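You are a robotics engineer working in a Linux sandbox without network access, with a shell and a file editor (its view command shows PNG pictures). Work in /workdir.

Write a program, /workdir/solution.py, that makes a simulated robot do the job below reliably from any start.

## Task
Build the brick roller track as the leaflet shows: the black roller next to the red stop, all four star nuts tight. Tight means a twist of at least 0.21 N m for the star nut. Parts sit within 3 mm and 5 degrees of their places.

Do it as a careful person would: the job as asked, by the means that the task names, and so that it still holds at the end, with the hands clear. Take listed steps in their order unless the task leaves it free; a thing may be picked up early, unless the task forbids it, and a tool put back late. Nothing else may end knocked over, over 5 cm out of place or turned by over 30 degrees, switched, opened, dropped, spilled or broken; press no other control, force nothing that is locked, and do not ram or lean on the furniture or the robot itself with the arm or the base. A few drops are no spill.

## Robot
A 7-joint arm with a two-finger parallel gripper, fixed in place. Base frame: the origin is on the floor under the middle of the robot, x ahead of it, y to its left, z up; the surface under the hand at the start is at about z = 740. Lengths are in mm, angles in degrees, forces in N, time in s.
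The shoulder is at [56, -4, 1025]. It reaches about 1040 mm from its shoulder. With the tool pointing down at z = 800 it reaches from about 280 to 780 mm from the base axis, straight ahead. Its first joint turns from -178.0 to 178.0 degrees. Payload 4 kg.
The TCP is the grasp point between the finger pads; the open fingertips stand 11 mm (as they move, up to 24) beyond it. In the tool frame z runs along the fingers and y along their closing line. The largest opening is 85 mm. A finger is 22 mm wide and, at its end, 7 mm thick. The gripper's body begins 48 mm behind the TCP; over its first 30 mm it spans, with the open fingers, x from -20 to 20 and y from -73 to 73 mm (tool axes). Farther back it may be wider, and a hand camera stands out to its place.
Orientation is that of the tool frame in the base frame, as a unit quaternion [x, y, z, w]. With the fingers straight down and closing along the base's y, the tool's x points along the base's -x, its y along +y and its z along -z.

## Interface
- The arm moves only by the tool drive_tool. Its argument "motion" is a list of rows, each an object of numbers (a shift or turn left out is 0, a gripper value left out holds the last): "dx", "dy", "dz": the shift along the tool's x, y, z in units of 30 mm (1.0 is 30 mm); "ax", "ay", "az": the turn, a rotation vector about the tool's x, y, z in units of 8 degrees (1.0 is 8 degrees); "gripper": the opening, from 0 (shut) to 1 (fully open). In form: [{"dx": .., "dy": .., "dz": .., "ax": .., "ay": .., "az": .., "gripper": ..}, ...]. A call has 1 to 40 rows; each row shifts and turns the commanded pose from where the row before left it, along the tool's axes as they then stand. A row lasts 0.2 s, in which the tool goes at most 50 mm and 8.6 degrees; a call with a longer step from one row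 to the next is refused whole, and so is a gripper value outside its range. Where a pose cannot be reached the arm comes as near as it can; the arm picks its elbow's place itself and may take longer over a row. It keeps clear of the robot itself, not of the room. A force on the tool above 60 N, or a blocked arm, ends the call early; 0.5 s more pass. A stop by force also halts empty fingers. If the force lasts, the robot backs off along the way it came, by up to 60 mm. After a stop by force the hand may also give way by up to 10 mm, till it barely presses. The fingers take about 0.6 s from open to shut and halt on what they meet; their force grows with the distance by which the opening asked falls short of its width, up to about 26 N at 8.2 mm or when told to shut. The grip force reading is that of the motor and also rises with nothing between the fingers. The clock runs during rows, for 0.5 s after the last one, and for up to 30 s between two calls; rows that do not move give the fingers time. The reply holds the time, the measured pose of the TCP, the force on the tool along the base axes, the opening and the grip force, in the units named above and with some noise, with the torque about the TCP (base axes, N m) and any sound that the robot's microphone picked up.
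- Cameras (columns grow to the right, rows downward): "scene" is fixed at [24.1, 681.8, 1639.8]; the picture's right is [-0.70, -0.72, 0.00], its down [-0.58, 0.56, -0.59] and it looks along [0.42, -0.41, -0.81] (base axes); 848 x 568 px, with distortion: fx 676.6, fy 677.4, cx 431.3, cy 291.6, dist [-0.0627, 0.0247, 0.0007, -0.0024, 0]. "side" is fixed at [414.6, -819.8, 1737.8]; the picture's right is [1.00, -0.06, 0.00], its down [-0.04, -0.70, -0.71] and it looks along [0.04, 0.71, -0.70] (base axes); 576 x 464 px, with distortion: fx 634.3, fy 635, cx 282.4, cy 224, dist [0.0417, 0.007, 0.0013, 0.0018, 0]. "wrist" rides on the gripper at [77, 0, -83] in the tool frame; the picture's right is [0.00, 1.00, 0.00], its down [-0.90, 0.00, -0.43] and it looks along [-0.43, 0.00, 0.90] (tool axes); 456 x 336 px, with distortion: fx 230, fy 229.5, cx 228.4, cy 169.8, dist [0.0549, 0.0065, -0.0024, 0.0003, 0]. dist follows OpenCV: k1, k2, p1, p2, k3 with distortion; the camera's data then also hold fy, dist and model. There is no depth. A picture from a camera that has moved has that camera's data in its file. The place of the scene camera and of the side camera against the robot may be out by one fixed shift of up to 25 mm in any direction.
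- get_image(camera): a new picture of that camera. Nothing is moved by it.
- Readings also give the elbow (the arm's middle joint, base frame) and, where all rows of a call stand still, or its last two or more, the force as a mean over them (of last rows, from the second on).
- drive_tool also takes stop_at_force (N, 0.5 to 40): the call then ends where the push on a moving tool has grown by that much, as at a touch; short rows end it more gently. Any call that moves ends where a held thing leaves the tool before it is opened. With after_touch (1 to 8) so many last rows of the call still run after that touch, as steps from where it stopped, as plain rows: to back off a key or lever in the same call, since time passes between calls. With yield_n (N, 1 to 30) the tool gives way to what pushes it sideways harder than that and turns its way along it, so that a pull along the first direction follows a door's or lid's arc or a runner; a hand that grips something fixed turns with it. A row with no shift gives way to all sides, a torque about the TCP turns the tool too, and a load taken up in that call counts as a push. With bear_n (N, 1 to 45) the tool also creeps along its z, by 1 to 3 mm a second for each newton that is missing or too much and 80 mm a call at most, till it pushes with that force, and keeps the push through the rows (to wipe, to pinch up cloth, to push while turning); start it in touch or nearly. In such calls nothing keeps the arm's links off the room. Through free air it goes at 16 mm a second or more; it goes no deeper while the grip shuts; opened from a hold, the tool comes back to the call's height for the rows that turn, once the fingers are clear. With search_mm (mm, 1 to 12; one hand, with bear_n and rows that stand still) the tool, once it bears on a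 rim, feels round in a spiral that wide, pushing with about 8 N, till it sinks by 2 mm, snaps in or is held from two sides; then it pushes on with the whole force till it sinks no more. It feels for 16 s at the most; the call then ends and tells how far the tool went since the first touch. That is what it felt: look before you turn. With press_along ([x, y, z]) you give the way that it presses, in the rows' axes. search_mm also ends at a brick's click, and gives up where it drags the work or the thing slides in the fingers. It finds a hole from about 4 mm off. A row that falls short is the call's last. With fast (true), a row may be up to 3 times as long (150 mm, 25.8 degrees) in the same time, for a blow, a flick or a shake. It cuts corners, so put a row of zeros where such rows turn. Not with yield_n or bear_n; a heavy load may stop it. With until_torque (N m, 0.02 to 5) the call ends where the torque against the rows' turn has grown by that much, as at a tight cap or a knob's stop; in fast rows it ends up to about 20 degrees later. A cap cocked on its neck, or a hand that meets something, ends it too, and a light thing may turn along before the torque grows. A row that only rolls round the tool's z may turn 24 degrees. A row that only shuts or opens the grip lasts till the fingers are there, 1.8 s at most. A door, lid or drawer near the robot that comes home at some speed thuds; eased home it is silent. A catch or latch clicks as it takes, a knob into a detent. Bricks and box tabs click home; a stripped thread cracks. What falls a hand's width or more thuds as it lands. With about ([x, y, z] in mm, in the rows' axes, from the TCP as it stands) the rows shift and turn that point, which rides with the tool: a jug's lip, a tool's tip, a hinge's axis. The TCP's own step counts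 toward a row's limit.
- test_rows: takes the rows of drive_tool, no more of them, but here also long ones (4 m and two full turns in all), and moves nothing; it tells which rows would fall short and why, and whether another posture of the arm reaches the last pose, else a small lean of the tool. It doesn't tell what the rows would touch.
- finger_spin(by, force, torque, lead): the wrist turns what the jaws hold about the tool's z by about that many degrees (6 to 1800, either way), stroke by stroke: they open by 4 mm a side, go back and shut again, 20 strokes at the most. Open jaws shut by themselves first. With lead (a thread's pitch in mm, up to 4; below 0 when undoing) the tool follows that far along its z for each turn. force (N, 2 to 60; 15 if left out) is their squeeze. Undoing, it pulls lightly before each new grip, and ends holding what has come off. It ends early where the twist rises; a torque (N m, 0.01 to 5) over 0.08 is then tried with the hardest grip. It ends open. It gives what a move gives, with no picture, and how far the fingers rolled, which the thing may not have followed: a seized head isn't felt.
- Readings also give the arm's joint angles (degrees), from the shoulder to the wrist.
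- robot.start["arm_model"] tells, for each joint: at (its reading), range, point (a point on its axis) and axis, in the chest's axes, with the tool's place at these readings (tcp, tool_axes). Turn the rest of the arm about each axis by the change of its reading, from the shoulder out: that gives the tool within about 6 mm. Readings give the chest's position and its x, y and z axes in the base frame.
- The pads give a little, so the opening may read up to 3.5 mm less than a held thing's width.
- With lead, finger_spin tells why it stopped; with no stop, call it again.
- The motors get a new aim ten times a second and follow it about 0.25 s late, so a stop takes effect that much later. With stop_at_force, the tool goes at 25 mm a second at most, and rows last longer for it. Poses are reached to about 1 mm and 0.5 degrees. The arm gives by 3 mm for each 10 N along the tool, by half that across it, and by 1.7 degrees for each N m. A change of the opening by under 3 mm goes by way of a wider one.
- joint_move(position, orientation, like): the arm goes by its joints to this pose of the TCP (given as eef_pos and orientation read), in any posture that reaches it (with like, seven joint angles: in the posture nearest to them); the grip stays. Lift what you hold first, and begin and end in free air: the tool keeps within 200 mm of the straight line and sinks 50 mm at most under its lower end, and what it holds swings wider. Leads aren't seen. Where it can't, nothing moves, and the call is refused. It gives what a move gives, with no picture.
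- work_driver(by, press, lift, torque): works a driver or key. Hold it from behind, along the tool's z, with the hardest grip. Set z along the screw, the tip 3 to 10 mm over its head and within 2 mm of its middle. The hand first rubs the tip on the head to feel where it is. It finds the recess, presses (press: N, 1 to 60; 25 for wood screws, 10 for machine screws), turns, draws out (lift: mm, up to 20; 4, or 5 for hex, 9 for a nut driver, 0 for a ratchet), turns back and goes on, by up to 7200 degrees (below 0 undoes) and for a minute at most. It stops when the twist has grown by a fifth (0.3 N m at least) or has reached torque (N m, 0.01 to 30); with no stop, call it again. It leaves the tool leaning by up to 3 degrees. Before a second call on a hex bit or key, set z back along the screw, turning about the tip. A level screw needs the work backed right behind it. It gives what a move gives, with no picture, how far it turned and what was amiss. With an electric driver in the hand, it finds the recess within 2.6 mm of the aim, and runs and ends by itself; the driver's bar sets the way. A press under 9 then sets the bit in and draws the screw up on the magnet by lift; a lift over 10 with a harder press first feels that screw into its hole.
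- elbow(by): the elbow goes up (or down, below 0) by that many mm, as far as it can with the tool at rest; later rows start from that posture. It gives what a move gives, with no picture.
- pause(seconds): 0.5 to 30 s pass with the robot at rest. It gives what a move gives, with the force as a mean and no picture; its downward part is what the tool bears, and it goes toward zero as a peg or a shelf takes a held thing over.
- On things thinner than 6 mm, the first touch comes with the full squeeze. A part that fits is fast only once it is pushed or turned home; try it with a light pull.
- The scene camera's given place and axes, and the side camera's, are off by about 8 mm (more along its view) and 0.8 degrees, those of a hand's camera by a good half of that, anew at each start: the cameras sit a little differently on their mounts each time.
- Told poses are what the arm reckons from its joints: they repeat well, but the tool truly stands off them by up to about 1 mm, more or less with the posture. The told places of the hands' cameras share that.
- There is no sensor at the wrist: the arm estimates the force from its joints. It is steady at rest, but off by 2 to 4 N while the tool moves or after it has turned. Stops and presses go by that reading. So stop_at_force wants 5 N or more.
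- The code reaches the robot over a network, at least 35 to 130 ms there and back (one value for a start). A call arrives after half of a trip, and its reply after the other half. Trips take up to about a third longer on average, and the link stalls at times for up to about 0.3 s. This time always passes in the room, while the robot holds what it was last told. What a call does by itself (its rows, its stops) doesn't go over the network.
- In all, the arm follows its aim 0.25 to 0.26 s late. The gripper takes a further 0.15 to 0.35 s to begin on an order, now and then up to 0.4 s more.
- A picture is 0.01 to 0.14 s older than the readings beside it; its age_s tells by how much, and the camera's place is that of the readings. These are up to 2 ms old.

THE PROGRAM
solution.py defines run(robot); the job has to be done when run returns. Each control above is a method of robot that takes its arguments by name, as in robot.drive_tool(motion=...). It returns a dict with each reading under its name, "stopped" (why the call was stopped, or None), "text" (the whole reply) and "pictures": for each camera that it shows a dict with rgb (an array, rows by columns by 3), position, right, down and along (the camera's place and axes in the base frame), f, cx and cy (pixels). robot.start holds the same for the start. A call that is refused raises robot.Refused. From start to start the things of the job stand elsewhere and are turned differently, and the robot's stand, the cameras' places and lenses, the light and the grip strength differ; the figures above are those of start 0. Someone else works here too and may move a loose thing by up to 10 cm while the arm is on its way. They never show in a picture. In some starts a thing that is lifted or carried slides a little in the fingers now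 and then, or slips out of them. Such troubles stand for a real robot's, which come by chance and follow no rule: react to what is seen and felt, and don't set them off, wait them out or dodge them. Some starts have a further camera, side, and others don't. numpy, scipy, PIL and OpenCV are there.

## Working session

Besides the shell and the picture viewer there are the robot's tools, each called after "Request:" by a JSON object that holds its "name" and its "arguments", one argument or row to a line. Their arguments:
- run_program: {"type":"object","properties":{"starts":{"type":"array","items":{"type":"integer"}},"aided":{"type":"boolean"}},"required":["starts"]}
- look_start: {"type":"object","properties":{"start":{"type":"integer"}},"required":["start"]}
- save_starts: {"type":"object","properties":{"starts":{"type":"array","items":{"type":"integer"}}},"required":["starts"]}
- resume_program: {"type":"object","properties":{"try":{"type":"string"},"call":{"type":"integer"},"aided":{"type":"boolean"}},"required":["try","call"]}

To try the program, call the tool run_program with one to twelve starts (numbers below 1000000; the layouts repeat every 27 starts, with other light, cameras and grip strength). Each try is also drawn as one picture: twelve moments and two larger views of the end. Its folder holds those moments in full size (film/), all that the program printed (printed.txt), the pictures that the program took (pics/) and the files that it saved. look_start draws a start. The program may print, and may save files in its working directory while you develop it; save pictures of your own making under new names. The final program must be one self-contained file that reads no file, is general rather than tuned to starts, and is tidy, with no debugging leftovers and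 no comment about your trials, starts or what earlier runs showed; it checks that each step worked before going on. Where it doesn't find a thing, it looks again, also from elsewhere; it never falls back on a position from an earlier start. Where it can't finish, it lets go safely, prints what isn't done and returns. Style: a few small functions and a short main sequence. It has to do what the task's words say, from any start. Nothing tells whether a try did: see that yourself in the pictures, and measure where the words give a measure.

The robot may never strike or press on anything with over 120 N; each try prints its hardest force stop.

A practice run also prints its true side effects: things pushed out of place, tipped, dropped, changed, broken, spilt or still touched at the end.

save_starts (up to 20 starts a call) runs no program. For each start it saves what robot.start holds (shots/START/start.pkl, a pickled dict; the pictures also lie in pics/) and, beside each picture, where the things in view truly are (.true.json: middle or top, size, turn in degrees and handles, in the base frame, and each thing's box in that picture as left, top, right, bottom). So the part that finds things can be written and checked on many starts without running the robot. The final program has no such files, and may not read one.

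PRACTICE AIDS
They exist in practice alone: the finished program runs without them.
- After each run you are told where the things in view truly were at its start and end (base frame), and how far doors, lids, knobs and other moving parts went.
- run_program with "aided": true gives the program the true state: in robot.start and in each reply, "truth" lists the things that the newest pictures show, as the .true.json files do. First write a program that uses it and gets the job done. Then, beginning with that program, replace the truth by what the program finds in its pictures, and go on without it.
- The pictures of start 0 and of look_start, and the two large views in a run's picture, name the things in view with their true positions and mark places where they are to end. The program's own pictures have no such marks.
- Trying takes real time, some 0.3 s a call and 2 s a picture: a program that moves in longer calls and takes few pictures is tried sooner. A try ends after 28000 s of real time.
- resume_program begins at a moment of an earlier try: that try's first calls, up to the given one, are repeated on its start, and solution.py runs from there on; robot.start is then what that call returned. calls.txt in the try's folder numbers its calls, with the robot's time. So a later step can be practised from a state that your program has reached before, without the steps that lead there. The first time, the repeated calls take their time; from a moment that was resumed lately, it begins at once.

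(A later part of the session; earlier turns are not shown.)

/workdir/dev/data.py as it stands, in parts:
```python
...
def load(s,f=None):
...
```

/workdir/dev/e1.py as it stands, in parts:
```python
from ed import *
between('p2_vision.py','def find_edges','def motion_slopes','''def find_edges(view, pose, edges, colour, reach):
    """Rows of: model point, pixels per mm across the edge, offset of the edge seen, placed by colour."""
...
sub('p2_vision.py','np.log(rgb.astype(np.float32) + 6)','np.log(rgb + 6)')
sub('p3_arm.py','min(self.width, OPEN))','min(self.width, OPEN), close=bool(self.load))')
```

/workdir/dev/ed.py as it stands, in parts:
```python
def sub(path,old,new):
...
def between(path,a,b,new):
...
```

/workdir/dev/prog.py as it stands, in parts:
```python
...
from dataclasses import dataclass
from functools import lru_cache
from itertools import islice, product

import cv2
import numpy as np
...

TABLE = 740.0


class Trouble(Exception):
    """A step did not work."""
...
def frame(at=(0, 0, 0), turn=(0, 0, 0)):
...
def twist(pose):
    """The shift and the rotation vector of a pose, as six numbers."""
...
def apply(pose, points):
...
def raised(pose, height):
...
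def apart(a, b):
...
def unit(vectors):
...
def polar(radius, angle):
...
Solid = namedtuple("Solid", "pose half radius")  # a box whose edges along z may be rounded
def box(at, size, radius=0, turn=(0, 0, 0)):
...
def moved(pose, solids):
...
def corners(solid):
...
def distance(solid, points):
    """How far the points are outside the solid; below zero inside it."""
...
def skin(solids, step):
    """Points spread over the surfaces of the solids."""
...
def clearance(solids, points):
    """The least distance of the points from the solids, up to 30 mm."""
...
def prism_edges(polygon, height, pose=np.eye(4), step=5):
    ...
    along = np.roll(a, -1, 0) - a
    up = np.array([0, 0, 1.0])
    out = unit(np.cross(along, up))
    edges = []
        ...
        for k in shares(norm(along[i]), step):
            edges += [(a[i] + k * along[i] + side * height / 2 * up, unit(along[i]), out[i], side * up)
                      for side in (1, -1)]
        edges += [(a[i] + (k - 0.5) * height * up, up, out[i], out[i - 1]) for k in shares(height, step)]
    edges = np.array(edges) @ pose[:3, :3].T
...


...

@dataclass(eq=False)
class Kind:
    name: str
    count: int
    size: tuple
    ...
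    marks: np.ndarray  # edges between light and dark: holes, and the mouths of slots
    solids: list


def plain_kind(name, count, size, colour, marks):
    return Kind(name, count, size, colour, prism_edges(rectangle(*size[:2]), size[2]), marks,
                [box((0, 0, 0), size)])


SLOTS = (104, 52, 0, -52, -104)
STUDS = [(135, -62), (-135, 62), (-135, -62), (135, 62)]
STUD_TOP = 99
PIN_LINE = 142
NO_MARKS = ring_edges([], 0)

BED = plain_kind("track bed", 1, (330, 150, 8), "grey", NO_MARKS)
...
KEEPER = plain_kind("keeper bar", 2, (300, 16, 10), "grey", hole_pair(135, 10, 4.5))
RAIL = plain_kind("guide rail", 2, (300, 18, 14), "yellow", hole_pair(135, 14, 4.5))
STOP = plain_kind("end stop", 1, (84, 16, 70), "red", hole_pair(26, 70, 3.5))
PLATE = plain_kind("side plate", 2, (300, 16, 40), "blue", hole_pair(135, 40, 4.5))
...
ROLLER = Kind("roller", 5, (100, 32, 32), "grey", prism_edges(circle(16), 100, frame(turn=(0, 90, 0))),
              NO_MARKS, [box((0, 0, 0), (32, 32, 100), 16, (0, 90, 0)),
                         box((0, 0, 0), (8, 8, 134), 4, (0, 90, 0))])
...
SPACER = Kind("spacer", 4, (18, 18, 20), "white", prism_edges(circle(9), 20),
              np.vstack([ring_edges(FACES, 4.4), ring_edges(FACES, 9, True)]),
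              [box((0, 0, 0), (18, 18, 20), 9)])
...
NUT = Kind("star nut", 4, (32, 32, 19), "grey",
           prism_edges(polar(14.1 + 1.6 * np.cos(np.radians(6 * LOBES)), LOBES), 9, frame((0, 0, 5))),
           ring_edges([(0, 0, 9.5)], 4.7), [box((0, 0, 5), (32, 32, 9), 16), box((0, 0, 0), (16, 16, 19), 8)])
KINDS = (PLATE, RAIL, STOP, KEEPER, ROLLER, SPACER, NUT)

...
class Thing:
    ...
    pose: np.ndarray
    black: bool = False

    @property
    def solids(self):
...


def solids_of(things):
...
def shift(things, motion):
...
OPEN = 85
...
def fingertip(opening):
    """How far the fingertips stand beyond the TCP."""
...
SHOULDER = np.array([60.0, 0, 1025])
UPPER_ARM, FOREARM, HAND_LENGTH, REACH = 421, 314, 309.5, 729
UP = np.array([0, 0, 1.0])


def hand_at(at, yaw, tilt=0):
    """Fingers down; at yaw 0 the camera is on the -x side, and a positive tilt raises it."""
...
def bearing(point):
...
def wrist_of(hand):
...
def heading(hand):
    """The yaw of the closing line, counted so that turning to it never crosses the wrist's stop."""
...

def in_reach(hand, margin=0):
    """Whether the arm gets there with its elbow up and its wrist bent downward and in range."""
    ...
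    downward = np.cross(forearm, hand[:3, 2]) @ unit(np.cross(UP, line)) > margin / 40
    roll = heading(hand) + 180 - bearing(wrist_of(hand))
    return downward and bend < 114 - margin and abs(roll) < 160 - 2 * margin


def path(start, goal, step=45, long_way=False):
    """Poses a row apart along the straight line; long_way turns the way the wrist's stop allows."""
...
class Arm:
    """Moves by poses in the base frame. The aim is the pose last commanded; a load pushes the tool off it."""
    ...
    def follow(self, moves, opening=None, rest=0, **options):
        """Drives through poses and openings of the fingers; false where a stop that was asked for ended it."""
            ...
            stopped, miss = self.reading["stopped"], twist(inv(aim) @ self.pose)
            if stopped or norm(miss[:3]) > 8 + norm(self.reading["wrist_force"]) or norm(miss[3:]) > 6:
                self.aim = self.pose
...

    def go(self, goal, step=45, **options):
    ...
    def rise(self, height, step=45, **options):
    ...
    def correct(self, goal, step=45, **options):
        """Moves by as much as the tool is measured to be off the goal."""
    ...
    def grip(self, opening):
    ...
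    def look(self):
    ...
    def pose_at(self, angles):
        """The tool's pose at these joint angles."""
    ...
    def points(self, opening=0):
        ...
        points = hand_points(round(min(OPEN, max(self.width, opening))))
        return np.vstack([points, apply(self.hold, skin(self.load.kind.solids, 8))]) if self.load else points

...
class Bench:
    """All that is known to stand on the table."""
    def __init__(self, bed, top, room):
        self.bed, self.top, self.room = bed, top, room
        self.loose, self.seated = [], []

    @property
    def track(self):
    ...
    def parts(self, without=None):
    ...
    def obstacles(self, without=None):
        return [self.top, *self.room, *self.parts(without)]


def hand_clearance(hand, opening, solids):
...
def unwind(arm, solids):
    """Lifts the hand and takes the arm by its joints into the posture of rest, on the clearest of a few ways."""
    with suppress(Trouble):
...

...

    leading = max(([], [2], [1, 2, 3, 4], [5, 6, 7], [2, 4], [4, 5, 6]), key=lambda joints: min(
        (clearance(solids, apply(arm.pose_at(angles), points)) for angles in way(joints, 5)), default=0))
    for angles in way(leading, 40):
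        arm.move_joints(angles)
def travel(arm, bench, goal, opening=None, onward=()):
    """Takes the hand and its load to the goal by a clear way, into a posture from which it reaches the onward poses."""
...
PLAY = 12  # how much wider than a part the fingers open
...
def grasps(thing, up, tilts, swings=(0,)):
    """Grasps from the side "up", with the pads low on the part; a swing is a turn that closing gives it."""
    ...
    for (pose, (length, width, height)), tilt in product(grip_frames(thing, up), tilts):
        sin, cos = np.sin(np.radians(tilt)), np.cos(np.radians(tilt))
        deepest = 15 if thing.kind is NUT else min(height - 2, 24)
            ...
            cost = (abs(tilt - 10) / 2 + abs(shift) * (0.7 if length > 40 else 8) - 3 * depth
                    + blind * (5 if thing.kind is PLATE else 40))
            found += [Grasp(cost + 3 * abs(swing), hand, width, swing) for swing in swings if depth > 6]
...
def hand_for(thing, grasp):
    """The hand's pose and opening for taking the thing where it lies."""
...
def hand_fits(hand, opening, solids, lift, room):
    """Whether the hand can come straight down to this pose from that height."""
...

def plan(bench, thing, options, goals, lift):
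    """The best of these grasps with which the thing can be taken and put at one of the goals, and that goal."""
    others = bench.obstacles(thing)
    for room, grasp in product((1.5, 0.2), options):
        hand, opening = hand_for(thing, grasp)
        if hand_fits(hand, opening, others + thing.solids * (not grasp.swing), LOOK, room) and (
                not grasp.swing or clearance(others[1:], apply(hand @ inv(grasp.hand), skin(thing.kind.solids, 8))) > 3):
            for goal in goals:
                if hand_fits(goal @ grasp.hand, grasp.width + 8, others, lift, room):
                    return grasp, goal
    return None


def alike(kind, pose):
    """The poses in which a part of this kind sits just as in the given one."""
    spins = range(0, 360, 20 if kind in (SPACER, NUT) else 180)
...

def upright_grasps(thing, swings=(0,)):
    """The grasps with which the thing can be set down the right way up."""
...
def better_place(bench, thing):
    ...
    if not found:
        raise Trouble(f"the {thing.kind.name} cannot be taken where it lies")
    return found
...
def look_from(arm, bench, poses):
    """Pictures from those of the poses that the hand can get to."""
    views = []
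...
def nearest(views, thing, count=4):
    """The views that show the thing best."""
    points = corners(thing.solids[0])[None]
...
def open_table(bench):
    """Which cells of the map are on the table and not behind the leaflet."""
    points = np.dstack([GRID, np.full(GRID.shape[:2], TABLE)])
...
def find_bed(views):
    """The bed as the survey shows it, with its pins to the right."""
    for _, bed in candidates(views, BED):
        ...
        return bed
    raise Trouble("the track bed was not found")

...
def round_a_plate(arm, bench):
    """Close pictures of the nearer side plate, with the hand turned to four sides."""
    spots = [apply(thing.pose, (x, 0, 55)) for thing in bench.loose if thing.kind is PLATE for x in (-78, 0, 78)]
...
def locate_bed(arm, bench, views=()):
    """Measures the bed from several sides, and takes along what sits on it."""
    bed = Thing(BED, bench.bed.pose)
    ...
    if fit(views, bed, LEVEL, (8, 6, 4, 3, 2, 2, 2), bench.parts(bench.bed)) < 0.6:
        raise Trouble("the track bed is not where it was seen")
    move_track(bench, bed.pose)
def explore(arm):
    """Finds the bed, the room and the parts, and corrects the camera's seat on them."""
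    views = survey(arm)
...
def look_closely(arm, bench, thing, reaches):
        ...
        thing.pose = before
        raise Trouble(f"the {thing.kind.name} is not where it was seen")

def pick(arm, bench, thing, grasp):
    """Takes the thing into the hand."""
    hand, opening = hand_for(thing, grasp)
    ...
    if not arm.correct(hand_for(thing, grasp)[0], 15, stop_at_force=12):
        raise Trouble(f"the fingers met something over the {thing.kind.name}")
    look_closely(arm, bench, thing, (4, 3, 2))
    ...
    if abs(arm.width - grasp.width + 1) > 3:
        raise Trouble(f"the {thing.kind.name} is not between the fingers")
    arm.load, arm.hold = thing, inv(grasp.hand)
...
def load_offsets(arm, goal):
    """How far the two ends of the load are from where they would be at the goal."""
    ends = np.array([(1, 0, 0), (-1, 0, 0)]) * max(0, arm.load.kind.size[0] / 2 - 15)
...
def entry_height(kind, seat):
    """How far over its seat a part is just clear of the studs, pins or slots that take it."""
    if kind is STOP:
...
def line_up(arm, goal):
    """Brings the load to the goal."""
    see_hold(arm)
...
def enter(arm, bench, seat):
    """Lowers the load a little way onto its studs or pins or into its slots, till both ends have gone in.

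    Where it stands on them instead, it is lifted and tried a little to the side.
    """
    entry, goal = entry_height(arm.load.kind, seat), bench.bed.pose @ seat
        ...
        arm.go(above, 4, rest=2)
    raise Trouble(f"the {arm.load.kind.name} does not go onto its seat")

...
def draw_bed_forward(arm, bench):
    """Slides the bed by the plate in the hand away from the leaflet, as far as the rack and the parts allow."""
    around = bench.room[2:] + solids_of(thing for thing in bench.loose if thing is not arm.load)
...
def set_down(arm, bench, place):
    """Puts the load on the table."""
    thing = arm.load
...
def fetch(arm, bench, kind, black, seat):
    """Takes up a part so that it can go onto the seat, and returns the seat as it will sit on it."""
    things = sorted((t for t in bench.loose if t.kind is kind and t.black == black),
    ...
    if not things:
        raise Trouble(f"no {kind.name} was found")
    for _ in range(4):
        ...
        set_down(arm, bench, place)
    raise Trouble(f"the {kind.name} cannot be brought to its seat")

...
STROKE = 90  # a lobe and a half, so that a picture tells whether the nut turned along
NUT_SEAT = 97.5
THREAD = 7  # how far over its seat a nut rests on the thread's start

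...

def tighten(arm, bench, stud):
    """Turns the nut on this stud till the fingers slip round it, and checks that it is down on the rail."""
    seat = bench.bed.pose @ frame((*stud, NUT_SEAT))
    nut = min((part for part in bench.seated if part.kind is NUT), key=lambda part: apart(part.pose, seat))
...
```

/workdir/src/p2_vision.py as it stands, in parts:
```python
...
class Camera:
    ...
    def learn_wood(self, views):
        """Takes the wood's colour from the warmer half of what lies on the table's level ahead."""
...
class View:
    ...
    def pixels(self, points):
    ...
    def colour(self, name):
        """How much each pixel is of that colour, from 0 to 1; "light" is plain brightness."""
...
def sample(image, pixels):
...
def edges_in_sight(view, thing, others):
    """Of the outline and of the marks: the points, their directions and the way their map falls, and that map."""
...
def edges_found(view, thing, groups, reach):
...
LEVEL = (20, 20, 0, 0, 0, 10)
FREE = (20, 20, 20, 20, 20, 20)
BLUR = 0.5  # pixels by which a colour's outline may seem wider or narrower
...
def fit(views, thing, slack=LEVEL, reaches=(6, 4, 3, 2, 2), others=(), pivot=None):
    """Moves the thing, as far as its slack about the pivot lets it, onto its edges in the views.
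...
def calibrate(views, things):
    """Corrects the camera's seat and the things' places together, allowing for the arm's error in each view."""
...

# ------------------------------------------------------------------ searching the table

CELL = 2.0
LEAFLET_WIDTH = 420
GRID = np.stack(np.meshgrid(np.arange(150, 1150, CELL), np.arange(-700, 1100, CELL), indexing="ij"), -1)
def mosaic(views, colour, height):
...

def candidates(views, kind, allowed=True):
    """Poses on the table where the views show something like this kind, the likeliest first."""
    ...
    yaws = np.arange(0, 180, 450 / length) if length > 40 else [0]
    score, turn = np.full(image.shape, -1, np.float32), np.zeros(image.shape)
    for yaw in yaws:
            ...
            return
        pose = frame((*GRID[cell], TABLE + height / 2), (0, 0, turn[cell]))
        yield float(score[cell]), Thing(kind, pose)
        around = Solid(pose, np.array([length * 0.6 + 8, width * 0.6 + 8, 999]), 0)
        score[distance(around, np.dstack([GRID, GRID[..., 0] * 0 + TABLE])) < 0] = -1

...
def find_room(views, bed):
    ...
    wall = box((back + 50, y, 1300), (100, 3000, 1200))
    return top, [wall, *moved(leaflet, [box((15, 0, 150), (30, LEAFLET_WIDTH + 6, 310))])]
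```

```bash
cd /workdir/dev; cat > e2.py <<'E'
from ed import *
# ---------------- geometry
sub('p1_geometry.py','from itertools import islice, product\n','from itertools import islice, product\nfrom random import random\n')
sub('p1_geometry.py','TABLE = 740.0\n','TABLE = 740.0\nALONG, ACROSS, UP = np.eye(3)\n')
sub('p3_arm.py','UP = np.array([0, 0, 1.0])\n','')
sub('p1_geometry.py','''    up = np.array([0, 0, 1.0])
    out = unit(np.cross(along, up))''','''    out = unit(np.cross(along, UP))''')
sub('p1_geometry.py','''side * height / 2 * up, unit(along[i]), out[i], side * up)''','''side * height / 2 * UP, unit(along[i]), out[i], side * UP)''')
sub('p1_geometry.py','''(k - 0.5) * height * up, up, out[i]''','''(k - 0.5) * height * UP, UP, out[i]''')
sub('p1_geometry.py','''    solids: list


def plain''','''    solids: list
    ups: tuple = (UP, ACROSS)  # the directions in it that can point up when it lies on the table

    @cached_property
    def points(self):
        return skin(self.solids, 8)

    @property
    def ends(self):
        """Two points near its ends, or twice its middle if it is round."""
        return np.outer((1, -1), ALONG) * (self.size[0] / 2 - 15) * (self.size[0] > 40)


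def plain''')
sub('p1_geometry.py','from functools import lru_cache','from functools import cached_property, lru_cache')
sub('p1_geometry.py','''KINDS = (PLATE''','''PLATE.ups, ROLLER.ups, NUT.ups = (UP, ACROSS, -UP), (UP,), (UP, np.array([0, 0.87, 0.49]), -UP, ACROSS)
KINDS = (PLATE''')
sub('p1_geometry.py','''

@dataclass(eq=False)
class Thing:''','''
SEATS = {PLATE: [frame((0, y, 24)) for y in (-62, 62)],  # in the bed's frame, in the order of work
         STOP: [frame((PIN_LINE, 0, 39), (0, 0, 90))],
         ROLLER: [frame((x, 0, 34), (0, 0, 90)) for x in SLOTS],
         KEEPER: [frame((0, y, 49)) for y in (-62, 62)],
         SPACER: [frame((*stud, 64)) for stud in STUDS],
         RAIL: [frame((0, y, 81)) for y in (-62, 62)],
         NUT: [frame((*stud, 104.5)) for stud in STUDS]}  # on the start of the thread


def lying(kind, up, at=(0, 0), yaw=0):
    """The pose of a part that rests on the table with this of its directions pointing up."""
    pitch, roll = np.degrees([-np.arcsin(up[0]), np.arctan2(up[1], up[2])])
    return (frame((*at, TABLE - (kind.points @ up).min()), (0, 0, yaw))
            @ frame(turn=(0, pitch, 0)) @ frame(turn=(roll, 0, 0)))


@dataclass(eq=False)
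class Thing:''')
sub('p1_geometry.py','''    black: bool = False
''','''    black: bool = False
    astray: bool = False  # found again after it was lost
''')
# ---------------- vision
between('p2_vision.py','def candidates','    score, turn = np.full','''def candidates(views, kind, allowed=True, up=UP, lift=0):
    """Places on or over the table where the views show something like this kind in this lie, the likeliest first."""
    length, width, height = np.abs(lying(kind, up)[:3, :3]) @ kind.size
    image = mosaic(views, kind.colour, lift + (height - 3 if length < 40 else height / 2 + 3 * (kind is ROLLER)))
    yaws = np.arange(0, 180, 450 / length) if length > 40 else [0]
''')
sub('p2_vision.py','''        pose = frame((*GRID[cell], TABLE + height / 2), (0, 0, turn[cell]))
        yield float(score[cell]), Thing(kind, pose)
        around = Solid(pose, np.array([length * 0.6 + 8, width * 0.6 + 8, 999]), 0)
''','''        yield float(score[cell]), Thing(kind, raised(lying(kind, up, GRID[cell], turn[cell]), lift))
        around = box((*GRID[cell], TABLE), (length * 1.2 + 16, width * 1.2 + 16, 9), turn=(0, 0, turn[cell]))
''')
sub('p2_vision.py','''

# ------------------------------------------------------------------ searching the table''','''

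def fit_lie(views, thing, others):
    """Fits a part that may lie on any side or lean on something."""
    kind, at = thing.kind, thing.pose[:2, 3]
    lift = thing.pose[2, 3] - lying(kind, thing.pose[2, :3])[2, 3]
    yaws = np.degrees(np.arctan2(*thing.pose[1::-1, 0])) + np.arange(0, 360, 180 if kind.size[0] > 40 else 40)
    guesses = [thing.pose] + [raised(lying(kind, up, at, yaw), lift) for up, yaw in product(kind.ups, yaws)]
    tries = []
    for guess in guesses:
        tried = Thing(kind, guess)
        for slack, handicap in ((RESTING, 0), (FREE, 0.1)):
            tries.append((fit(views, tried, slack, (10, 6, 4, 3, 2), others) - handicap, tried.pose))
    agreement, thing.pose = max(tries, key=lambda entry: entry[0])
    return agreement


# ------------------------------------------------------------------ searching the table''')
sub('p2_vision.py','FREE = (20','RESTING = (20, 20, 1, 0, 0, 10)\nFREE = (20')
sub('p2_vision.py','''    return top, [wall, *moved(leaflet, [box((15, 0, 150), (30, LEAFLET_WIDTH + 6, 310))])]''','''    hung = box((back - 40, y, 1400), (80, 3000, 900))  # room for whatever stands out from the wall
    return top, [*moved(leaflet, [box((15, 0, 150), (30, LEAFLET_WIDTH + 6, 310))]), wall, hung]''')
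# ---------------- arm
sub('p3_arm.py','''def in_reach(''','''def roll_of(hand):
    """How far the wrist is rolled from where the camera faces outward."""
    return abs(heading(hand) + 180 - bearing(wrist_of(hand)))


def in_reach(''')
sub('p3_arm.py','''    roll = heading(hand) + 180 - bearing(wrist_of(hand))
    return downward and bend < 114 - margin and abs(roll) < 160 - 2 * margin''','''    return downward and bend < 114 - margin and roll_of(hand) < 160 - 2 * margin''')
sub('p3_arm.py','apply(self.hold, skin(self.load.kind.solids, 8))','apply(self.hold, self.load.kind.points)')
# ---------------- planning
sub('p4_plan.py','''        self.loose, self.seated = [], []
''','''        self.loose, self.seated, self.rack = [], [], []
        self.setbacks = 0  # of the step in hand

    def whim(self):
        """A chance cost, so that a choice that keeps failing is not made again and again."""
        return 10 * max(0, self.setbacks - 1) * random()
''')
sub('p4_plan.py','return [self.top, *self.room, *self.parts(without)]','return [self.top, *self.room, *self.rack, *self.parts(without)]')
sub('p4_plan.py','''on the clearest of a few ways."""''','''on a clear one of a few ways."""''')
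between('p4_plan.py','    leading = max((','    for angles in way(leading, 40)','''    leading = max(([], [5, 6, 7], [4, 5, 6], [1, 2, 3, 4], [2, 4], [2]), key=lambda joints: min(
        [15] + [clearance(solids, apply(arm.pose_at(angles), points)) for angles in way(joints, 5)]))
''')
sub('p4_plan.py','np.sin(np.radians(tilt)), np.cos','np.sin(np.radians(abs(tilt))), np.cos')
sub('p4_plan.py','blind * (5 if thing.kind is PLATE else 40)','blind * (5 if thing.kind is PLATE else 22)')
between('p4_plan.py','def plan(','def alike','''def plan(bench, thing, options, goals, lift):
    """The best of these grasps with which the thing can be taken and put at one of the goals, and that goal."""
    others = bench.obstacles(thing)
    options = sorted(options, key=lambda grasp: grasp.cost + (roll_of(hand_for(thing, grasp)[0]) / 45) ** 2 + bench.whim())
    for room, grasp in product((1.5, 0.2), options):
        hand, opening = hand_for(thing, grasp)
        if hand_fits(hand, opening, others + thing.solids * (not grasp.swing), LOOK, room) and (
                not grasp.swing or clearance(others[1:], apply(hand @ inv(grasp.hand), thing.kind.points)) > 3):
            for goal in sorted(goals, key=lambda goal: roll_of(goal @ grasp.hand) > 110):
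                if hand_fits(goal @ grasp.hand, grasp.width + 8, others, lift, room):
                    return grasp, goal
    return None


''')
between('p4_plan.py','def upright_grasps',None,'''def top_of(thing):
    """The direction in the thing that is to point up in the track."""
    return -UP if thing.pose[2, 2] < 0 and thing.kind not in (PLATE, NUT) else UP


def upright_grasps(thing, swings=(0,)):
    """The grasps with which the thing can be set down the right way up."""
    return grasps(thing, top_of(thing), range(0, 66, 5), swings)


def free_places(bench, thing, ups):
    """Poses for the thing on the bare table, with one of these of its directions up; near and roomy ones first."""
    others, found = bench.obstacles(thing)[1:], []
    for up, radius, angle, yaw in product(ups, range(360, 700, 60), range(-65, 76, 10), range(15, 360, 30)):
        pose = lying(thing.kind, up, SHOULDER[:2] + polar(radius, angle), angle + yaw)
        placed = apply(pose, thing.kind.points[::5])
        if (np.abs(placed - bench.top.pose[:3, 3]) < bench.top.half - 35)[:, :2].all():
            room = clearance(others, placed)
            if room > 15:
                found.append((abs(radius - 520) / 10 - room + bench.whim(), pose))
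    return [pose for _, pose in sorted(found, key=lambda entry: entry[0])]


def handy_places(bench, thing, ups):
    """Free places from where the thing can be taken upright."""
    others, options = bench.obstacles(thing), grasps(thing, top_of(thing), (10, 45))[:12]
    return list(islice((pose for pose in free_places(bench, thing, ups) if any(
        hand_fits(pose @ g.hand, g.width + PLAY, others + moved(pose, thing.kind.solids), LOOK, 1.5)
        for g in options)), 60))


def better_place(bench, thing):
    """A grasp and a place on the table from where the thing is easier to take, or None.

    A plate or stop that has fallen over is stood on its end. Another such part is turned
    toward upright as far as the hand can, and tips over when it is let go.
    """
    up, top = thing.pose[2, :3], top_of(thing)
    if up @ top > 0.3 or abs(up[0]) > 0.7:
        swings = range(-40, 41, 8) if thing.kind.size[0] > 200 and up @ top > 0.9 else (0,)
        return plan(bench, thing, upright_grasps(thing, swings), handy_places(bench, thing, [top]), 30)
    options = grasps(thing, up, range(-15, 66, 5))
    if thing.kind in (PLATE, STOP):
        return plan(bench, thing, options, handy_places(bench, thing, [ALONG, -ALONG]), 30)
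    side, lean = ACROSS * np.copysign(1, up[1]), np.degrees(np.arccos(np.clip(up @ top, -1, 1)))
    for turn, drop in ((75, 0), (65, 0), (70, 10), (55, 15)):
        places = free_places(bench, thing, [polar(1, lean - turn) @ (top, side)])[:36]
        found = plan(bench, thing, options, [raised(place, drop) for place in places], 30)
        if found:
            return found
    return None
''')
E
python3 e2.py; cat > ../src/p5_work.py <<'E'

# ------------------------------------------------------------------ looking round

LOOK = 85  # height of the close look over a grasp
SURVEY = [(420, 10, angle) for angle in (-25, 3, 31, 59)] + [(600, 38, angle) for angle in (62, 44, 20, -2, -24)]


def survey(arm, solids, attempt):
    """Pictures of the whole table from above all that stands on it; each attempt takes them from elsewhere."""
    views, aside = [], (0, 11, -11)[attempt % 3]
    unwind(arm, solids)
    for radius, tilt, angle in SURVEY:
        pose = hand_at((*(SHOULDER[:2] + polar(radius, angle + aside)), 1080), angle + aside - 180, tilt)
        arm.follow(path(arm.aim, pose, long_way=True), OPEN, rest=2)
        views.append(arm.look())
    return views


def look_from(arm, bench, poses):
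    """Pictures from those of the poses that the hand can get to."""
    views = []
    for pose in poses:
        if in_reach(pose, 2) and hand_clearance(pose, OPEN, bench.obstacles()) > 8:
            travel(arm, bench, pose, OPEN)
            views.append(arm.look())
    return views


def round_the_bed(arm, bench):
    stands = (((30, -40, 200), 0, 30), ((60, -70, 170), 0, 40), ((0, -110, 220), -90, 25),
              ((0, -80, 210), -90, 5), ((-30, -50, 200), -180, 30))
    return look_from(arm, bench, [bench.bed.pose @ hand_at(*stand) for stand in stands])


def round_a_plate(arm, bench):
    """Close pictures of the nearer side plate, with the hand turned to four sides."""
    spots = [apply(thing.pose, (x, 0, 55)) for thing in bench.loose if thing.kind is PLATE for x in (-78, 0, 78)]
    at = min(spots, key=lambda point: abs(norm(point - SHOULDER) - 580), default=apply(bench.bed.pose, (0, 0, 130)))
    return look_from(arm, bench, [hand_at(at, bearing(at) - yaw) for yaw in (45, 135, 225, 315)])


def round_a_thing(arm, bench, thing):
    """Close pictures of the thing from several sides."""
    at = thing.pose[:3, 3] + UP * (35 + thing.kind.size[0] / 3)
    stands = ((110, 5), (135, 45), (180, 55), (180, 25), (225, 45), (250, 5))
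    return look_from(arm, bench, [hand_at(at, bearing(at) - yaw, tilt) @ frame((0, 0, -50)) for yaw, tilt in stands])


def nearest(views, thing, count=4):
    """The views that show the thing best."""
    points = corners(thing.solids[0])[None]
    return sorted(views, key=lambda v: -sample(v.clear, v.pixels(points)).mean() / apart(v.pose, thing.pose))[:count]


def open_table(bench):
    """Which cells of the map are on the table and not behind the leaflet."""
    points = np.dstack([GRID, np.full(GRID.shape[:2], TABLE)])
    leaflet = bench.room[0]
    behind = Solid(leaflet.pose @ frame((200, 0, 0)), leaflet.half + (200, 0, 100), 0)
    return (distance(bench.top, points - 20 * UP) < 0) & (distance(behind, points) > 0)


def is_new(bench, thing):
    return clearance(bench.parts(), thing.pose[None, :3, 3]) > 3


def missing(bench):
    return [kind for kind in KINDS for _ in range(kind.count - sum(t.kind is kind for t in bench.loose + bench.seated))]


def brightness(views, thing):
    points = apply(thing.pose, [[(x, y, 14) for x in range(-40, 41, 10)] for y in (-6, 0, 6)])
    return np.mean(np.concatenate([sample(v.colour("light"), v.pixels(points))[sample(v.clear, v.pixels(points)) > 0.9]
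                                   for v in views]))


def mark_black(views, bench):
    """Once all rollers are found and none is known to be the black one, it is the darkest."""
    if ROLLER not in missing(bench) and not any(thing.black for thing in bench.loose + bench.seated):
        rollers = [thing for thing in bench.loose if thing.kind is ROLLER]
        min(rollers, key=lambda roller: brightness(views, roller)).black = True


def take_stock(views, bench):
    """Finds the parts that stand upright on the table or in the rack."""
    for kind in KINDS:
        for score, thing in candidates(views, kind, open_table(bench), lift=3 * (kind is ROLLER)):
            if score < 0.4 or kind not in missing(bench):
                break
            if is_new(bench, thing) and (fit_nut if kind is NUT else fit)(nearest(views, thing), thing) > 0.5:
                bench.loose.append(thing)
    mark_black(views, bench)


def sightings(views, bench, kind):
    """What may be a lost part of this kind in the views: in any lie, on the table, on other parts or on a seat."""
    ups = kind.ups[:2] if kind.size[0] > 40 else [UP]
    spots = (thing for lift, up in product((0, 40, 80), ups)
             for _, thing in islice(candidates(views, kind, open_table(bench), up, lift), kind.count + 6))
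    for thing in chain(spots, (Thing(kind, bench.bed.pose @ seat) for seat in SEATS[kind])):
        if is_new(bench, thing) and fit_lie(nearest(views, thing), thing, bench.parts()) > 0.4 and is_new(bench, thing):
            yield thing


def examine(arm, bench, thing):
    """Finds from close by how a loose thing lies, and forgets it if it is not there."""
    views = round_a_thing(arm, bench, thing)
    bench.loose.remove(thing)
    thing.astray = fit_lie(views, thing, bench.parts()) > 0.5 and is_new(bench, thing)
    bench.loose += [thing] * thing.astray


def find_parts(arm, bench, views):
    """Keeps the loose parts that still lie where they did, and searches for the others."""
    for thing in list(bench.loose):
        seen = Thing(thing.kind, thing.pose)
        if fit(nearest(views, seen), seen, others=bench.parts(thing)) < 0.45 or apart(seen.pose, thing.pose) > 4:
            bench.loose.remove(thing)
    for kind in dict.fromkeys(missing(bench)):
        for thing in islice(sightings(views, bench, kind), 3 + missing(bench).count(kind)):
            bench.loose.append(thing)
            examine(arm, bench, thing)
            if kind not in missing(bench):
                break
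    mark_black(views, bench)


def find_bed(views):
    """The bed as the survey shows it, with its pins to the right."""
    for _, bed in candidates(views, BED):
        if bed.pose[1, 0] > 0:
            bed.pose = bed.pose @ frame(turn=(0, 0, 180))
        fit(views, bed, reaches=(8, 6, 4))
        return bed
    raise Trouble("the track bed was not found")


def move_track(bench, pose):
    shift(bench.track, pose @ inv(bench.bed.pose))


def locate_bed(arm, bench, views=()):
    """Measures the bed from several sides, and takes along what sits on it."""
    bed = Thing(BED, bench.bed.pose)
    views = [*views, *round_the_bed(arm, bench)]
    if fit(views, bed, LEVEL, (8, 6, 4, 3, 2, 2, 2), bench.parts(bench.bed)) < 0.6:
        raise Trouble("the track bed is not where it was seen")
    move_track(bench, bed.pose)
    return views


def look_again(arm, bench):
    views = survey(arm, bench.obstacles(), bench.setbacks - 1)
    if fit(views, Thing(BED, bench.bed.pose), reaches=(8, 6, 4, 2), others=bench.parts(bench.bed)) < 0.4:
        move_track(bench, find_bed(views).pose)
    find_parts(arm, bench, locate_bed(arm, bench, views))


def explore(arm, attempt):
    """Finds the bed, the room and the parts, and corrects the camera's seat on them."""
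    views = survey(arm, (), attempt)
    arm.camera.learn_wood(views)
    bed = find_bed(views)
    bench = Bench(bed, *find_room(views, bed))
    views += round_the_bed(arm, bench)
    calibrate(views, [bed])
    bench.top, bench.room = find_room(views, bed)
    take_stock(views, bench)
    if missing(bench):
        views += survey(arm, bench.obstacles(), attempt + 1)
        take_stock(views, bench)
    rollers = [thing.pose[:2, 3] for thing in bench.loose if thing.kind is ROLLER]
    if not rollers:
        raise Trouble("the rollers were not found")
    x, y = np.median(rollers, 0)
    bench.rack = [box((x, y, TABLE), (128, 260, 6))] + [box((x + side, y, TABLE + 10), (8, 260, 20)) for side in (60, -60)]
    views += round_a_plate(arm, bench)
    calibrate(views, [bed] + [thing for thing in bench.loose if thing.kind is not ROLLER])
    return bench


# ------------------------------------------------------------------ taking and placing

def look_closely(arm, bench, thing, reaches, leeway):
    """Corrects where the thing lies from one picture; trouble if it is not about there, lengthwise too."""
    view, seen, others = arm.look(), Thing(thing.kind, thing.pose), bench.parts(thing)
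    agreement = fit([view], seen, reaches=reaches, others=others)
    edges = edges_found(view, seen, edges_in_sight(view, seen, others), 2)
    crosswise = edges[np.abs(unit(edges[:, 3:6]) @ seen.pose[:3, 0]) > 0.5, 6]
    jump = norm(apply(seen.pose, thing.kind.ends) - apply(thing.pose, thing.kind.ends), axis=1).max()
    if agreement < 0.45 or jump > leeway or len(crosswise) > 5 and np.mean(np.abs(crosswise) < 1.2) < 0.15:
        raise Trouble(f"the {thing.kind.name} is not where it was seen")
    thing.pose = seen.pose


def pick(arm, bench, thing, grasp):
    """Takes the thing into the hand."""
    hand, opening = hand_for(thing, grasp)
    travel(arm, bench, raised(hand, LOOK), opening, [hand])
    look_closely(arm, bench, thing, (10, 6, 4, 3, 2), 12)
    arm.correct(raised(hand_for(thing, grasp)[0], 30))
    look_closely(arm, bench, thing, (6, 4, 3, 2), 3.5)
    if not arm.correct(hand_for(thing, grasp)[0], 15, stop_at_force=12):
        raise Trouble(f"the fingers met something over the {thing.kind.name}")
    look_closely(arm, bench, thing, (4, 3, 2), 3.5)
    arm.grip(0)
    if abs(arm.width - grasp.width + 1) > 3:
        raise Trouble(f"the {thing.kind.name} is not between the fingers")
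    arm.load, arm.hold = thing, inv(grasp.hand)
    if not grasp.swing:
        arm.hold[[0, 2], 3] = (inv(arm.pose) @ thing.pose)[[0, 2], 3]
    arm.rise(40, 15, rest=2)
    see_hold(arm)


def see_hold(arm):
    """Looks whether the load has slid or swung between the pads, and returns the picture."""
    view, kind, pads = arm.look(), arm.load.kind, frame((0, 0, fingertip(arm.width) - 10))
    if kind is not ROLLER:
        kept, seen = Thing(kind, arm.pose @ arm.hold), Thing(kind, arm.pose @ arm.hold)
        as_kept = fit([view], kept, (0.3, 0.5, 0.5, 0, 0.3, 0.3), (4, 2, 2), pivot=arm.pose @ pads)
        if fit([view], seen, (1, 0.5, 3, 0, 2, 0.3), (10, 6, 4, 2, 2), pivot=arm.pose @ pads) > max(0.4, as_kept + 0.15):
            change = twist(inv(arm.pose @ pads) @ seen.pose @ inv(arm.hold) @ pads) * (1, 0, 1, 0, 1, 0)
            arm.hold = pads @ frame(change[:3], change[3:]) @ inv(pads) @ arm.hold
    arm.load.pose = arm.pose @ arm.hold
    return view


def load_offsets(arm, goal):
    """How far the two ends of the load are from where they would be at the goal."""
    return apply(arm.pose @ arm.hold, arm.load.kind.ends) - apply(goal, arm.load.kind.ends)


def entry_height(kind, seat):
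    """How far over its seat a part is just clear of the studs, pins or slots that take it."""
    if kind is STOP:
        return 20
    if kind is ROLLER:
        return 14
    return STUD_TOP - seat[2, 3] + kind.size[2] / 2


def check_track(view, bench):
    """Trouble if the picture shows neither the bed nor a plate where it is thought to be."""
    offsets = [edges_found(view, part, edges_in_sight(view, part, bench.parts(part)), 3)[:, 6]
               for part in bench.track if part.kind in (BED, PLATE)]
    if max((np.mean(np.abs(found) < 2.5) for found in offsets if len(found) > 30), default=1) < 0.2:
        raise Trouble("the track bed is not where it was seen")


def line_up(arm, goal):
    """Brings the load to the goal."""
    see_hold(arm)
    for _ in range(5):
        if norm(load_offsets(arm, goal) * (1, 1, 0.4), axis=1).max() < 0.7:
            break
        arm.correct(goal @ inv(arm.hold))


def enter(arm, bench, seat):
    """Lowers the load a little way onto its studs or pins or into its slots, till both ends have gone in.

    Where it stands on them instead, it is lifted and tried a little to the side.
    """
    entry, goal = entry_height(arm.load.kind, seat), bench.bed.pose @ seat
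    for x, y in ((0, 0), (1.8, 0), (-1.8, 0), (0, 1.8), (0, -1.8), *polar(2.8, np.arange(45, 360, 90))):
        line_up(arm, raised(goal @ frame((x, y, 0)), entry + 5))
        above = arm.aim
        arm.rise(-5 - min(8, entry + 1), 4, rest=2, stop_at_force=12)
        check_track(see_hold(arm), bench)
        early = load_offsets(arm, goal)[:, 2] - entry
        if early.max() < -min(4, entry / 2):
            return
        if early.min() > 2:  # it touched too soon, so it has slid out along the fingers
            arm.hold = frame(UP * early.mean() / -arm.pose[2, 2]) @ arm.hold
        arm.go(raised(above, max(0, early.mean())), 4, rest=2)
    raise Trouble(f"the {arm.load.kind.name} does not go onto its seat")


def press_home(arm, bench, seat):
    """Lowers the load till it rests, and checks that this is on its seat; if not, it is left on its studs."""
    goal, kind = bench.bed.pose @ seat, arm.load.kind
    for _ in range(3):
        arm.rise(-load_offsets(arm, goal)[:, 2].mean() - 3, 15, rest=2, stop_at_force=15)
        if norm(load_offsets(arm, goal).mean(0)) < 5:
            return
        arm.go(arm.pose, rest=2)
        see_hold(arm)
    let_go(arm, entry_height(kind, seat) + 20)
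    raise Trouble(f"the {kind.name} does not go down")


def draw_bed_forward(arm, bench):
    """Slides the bed by the plate in the hand away from the leaflet, as far as the rack and the parts allow."""
    around = bench.rack + solids_of(thing for thing in bench.loose if thing is not arm.load)
    points = skin(bench.bed.solids[:1], 5)
    way = next((d for d in range(30) if clearance(around, points - (d + 1, 0, 0)) < 4), 30)
    start = arm.pose[:3, 3]
    for _ in range(3):
        left = way - (start - arm.pose[:3, 3])[0]
        if left > 1.5 and norm(arm.reading["wrist_force"]) < 30:
            arm.go(frame((-left, 0, 0)) @ arm.aim, 4, rest=2)
    shift(bench.track, frame((arm.pose[:3, 3] - start) * (1, 1, 0)))


def let_go(arm, lift):
    """Opens the fingers a little and lifts the hand as far as it goes."""
    arm.go(arm.pose)
    arm.grip(arm.width + 8)
    arm.load = None
    with suppress(Trouble):
        arm.rise(lift, rest=2)


def set_down(arm, bench, place):
    """Puts the load on the table."""
    thing = arm.load
    travel(arm, bench, raised(place, 25) @ inv(arm.hold), onward=[place @ inv(arm.hold)])
    see_hold(arm)
    arm.correct(raised(place, 10) @ inv(arm.hold), 15)
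    arm.rise(-12, 4, rest=2, stop_at_force=10)
    thing.pose = frame(load_offsets(arm, place).mean(0) * (1, 1, 0)) @ place
    let_go(arm, 60)


def rearrange(arm, bench, thing):
    """Moves the thing to where it is easier to take, or else clears a neighbour out of the way."""
    for other in sorted(bench.loose, key=lambda other: apart(other.pose, thing.pose))[:4]:
        found = better_place(bench, other) if other is thing or other.kind is not ROLLER else None
        if found:
            upright = other.pose[2, :3] @ top_of(other) > 0.95
            pick(arm, bench, other, found[0])
            set_down(arm, bench, found[1])
            return upright or examine(arm, bench, other)
    raise Trouble(f"the {thing.kind.name} cannot be taken where it lies")


def fetch(arm, bench, kind, black, seat):
    """Takes up a part so that it can go onto the seat, and returns the seat as it will sit on it."""
    for _ in range(8):
        things = sorted((t for t in bench.loose if t.kind is kind and t.black == black),
                        key=lambda t: apart(t.pose, frame(SHOULDER)))
        if not things:
            raise Trouble(f"no {kind.name} was found")
        things = [thing for thing in things if thing.astray] or things
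        for thing in things:
            found = plan(bench, thing, upright_grasps(thing), alike(kind, bench.bed.pose @ seat),
                         entry_height(kind, seat) + 12)
            if found:
                pick(arm, bench, thing, found[0])
                return inv(bench.bed.pose) @ found[1]
        rearrange(arm, bench, things[0])
    raise Trouble(f"the {kind.name} cannot be brought to its seat")


def count_seated(bench, thing, seat):
    thing.pose = bench.bed.pose @ seat
    bench.loose.remove(thing)
    bench.seated.append(thing)


def mount(arm, bench, kind, seat, black=False):
    """Puts a part of this kind onto the seat, unless one has dropped onto it."""
    for thing in bench.loose:
        if thing.kind is kind and thing.black == black and apart(thing.pose, bench.bed.pose @ seat) < 3.5:
            return count_seated(bench, thing, seat)
    seat = fetch(arm, bench, kind, black, seat)
    lift, hand = entry_height(kind, seat) + 12, bench.bed.pose @ seat @ inv(arm.hold)
    travel(arm, bench, raised(hand, lift), onward=[hand])
    enter(arm, bench, seat)
    press_home(arm, bench, seat)
    if not bench.seated:
        draw_bed_forward(arm, bench)
    count_seated(bench, arm.load, seat)
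    let_go(arm, max(lift, 60))
E
cat > ../src/p7_main.py <<'E'

# ------------------------------------------------------------------ the job

def steps():
    """The leaflet's steps, each as its name, its function and what that takes."""
    for kind, seats in SEATS.items():
        for number, seat in enumerate(seats, 1):
            name = f"{kind.name} {number}"
            yield name, mount, kind, seat, kind is ROLLER and number == 1
            if kind is NUT:
                yield f"tightening {name}", tighten, raised(seat, -THREAD)
            if kind is NUT or kind is PLATE and number == 1:
                yield f"measuring the bed after {name}", locate_bed


def free_hand(arm, bench):
    """Puts down what the hand holds and lifts the hand off the work."""
    if arm.load and arm.width > 5:
        thing, others = arm.load, bench.obstacles(arm.load)
        arm.rise(30, 10, rest=2, stop_at_force=20)
        up = max(np.vstack([np.eye(3), -np.eye(3)]), key=lambda axis: axis @ (arm.pose @ arm.hold)[2, :3])
        for drop, place in product((0, 8, 25), free_places(bench, thing, [up])):
            if hand_fits(raised(place, drop) @ inv(arm.hold), arm.width + 8, others, 30, 1):
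                return set_down(arm, bench, raised(place, drop))
    elif arm.load:
        bench.loose.remove(arm.load)
    let_go(arm, 60)


def persist(arm, bench, step, *arguments):
    """Does the step; after trouble it frees the hand, looks at everything anew and tries again."""
    for bench.setbacks in range(10):
        try:
            if bench.setbacks:
                free_hand(arm, bench)
            if bench.setbacks or missing(bench) and not bench.seated:
                look_again(arm, bench)
            return step(arm, bench, *arguments)
        except Trouble as trouble:
            print("Trouble:", trouble)
    with suppress(Trouble):
        free_hand(arm, bench)
    raise Trouble("too many tries")


def first_look(arm):
    for attempt in range(3):
        try:
            return explore(arm, attempt)
        except Trouble as trouble:
            print("Trouble:", trouble)
    raise Trouble("the work was not found")


def run(robot):
    arm, todo = Arm(robot), list(steps())
    try:
        bench = first_look(arm)
        while todo:
            persist(arm, bench, *todo[0][1:])
            todo.pop(0)
    except Trouble as trouble:
        print(f"Stopped ({trouble}). Not done:", ", ".join(step[0] for step in todo))
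    else:
        with suppress(Trouble):
            unwind(arm, bench.obstacles())
        print("The track is built.")
E
cat > e3.py <<'E'
from ed import *
sub('p1_geometry.py','from itertools import islice','from itertools import chain, islice')
sub('p6_nuts.py','NUT_SEAT = 97.5\n','')
sub('p6_nuts.py','''def tighten(arm, bench, stud):
    """Turns the nut on this stud till the fingers slip round it, and checks that it is down on the rail."""
    seat = bench.bed.pose @ frame((*stud, NUT_SEAT))''','''def tighten(arm, bench, seat):
    """Turns the nut over this seat till the fingers slip round it, and checks that it is down on the rail."""
    seat = bench.bed.pose @ seat''')
E
python3 e3.py; sh build.sh; python3 -c "import prog; print([s[0] for s in prog.steps()])"; python3 -m pyflakes prog.py 2>/dev/null; wc -l prog.py
```

```text
['side plate 1', 'measuring the bed after side plate 1', 'side plate 2', 'end stop 1', 'roller 1', 'roller 2', 'roller 3', 'roller 4', 'roller 5', 'keeper bar 1', 'keeper bar 2', 'spacer 1', 'spacer 2', 'spacer 3', 'spacer 4', 'guide rail 1', 'guide rail 2', 'star nut 1', 'tightening star nut 1', 'measuring the bed after star nut 1', 'star nut 2', 'tightening star nut 2', 'measuring the bed after star nut 2', 'star nut 3', 'tightening star nut 3', 'measuring the bed after star nut 3', 'star nut 4', 'tightening star nut 4', 'measuring the bed after star nut 4']
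1452 prog.py
```

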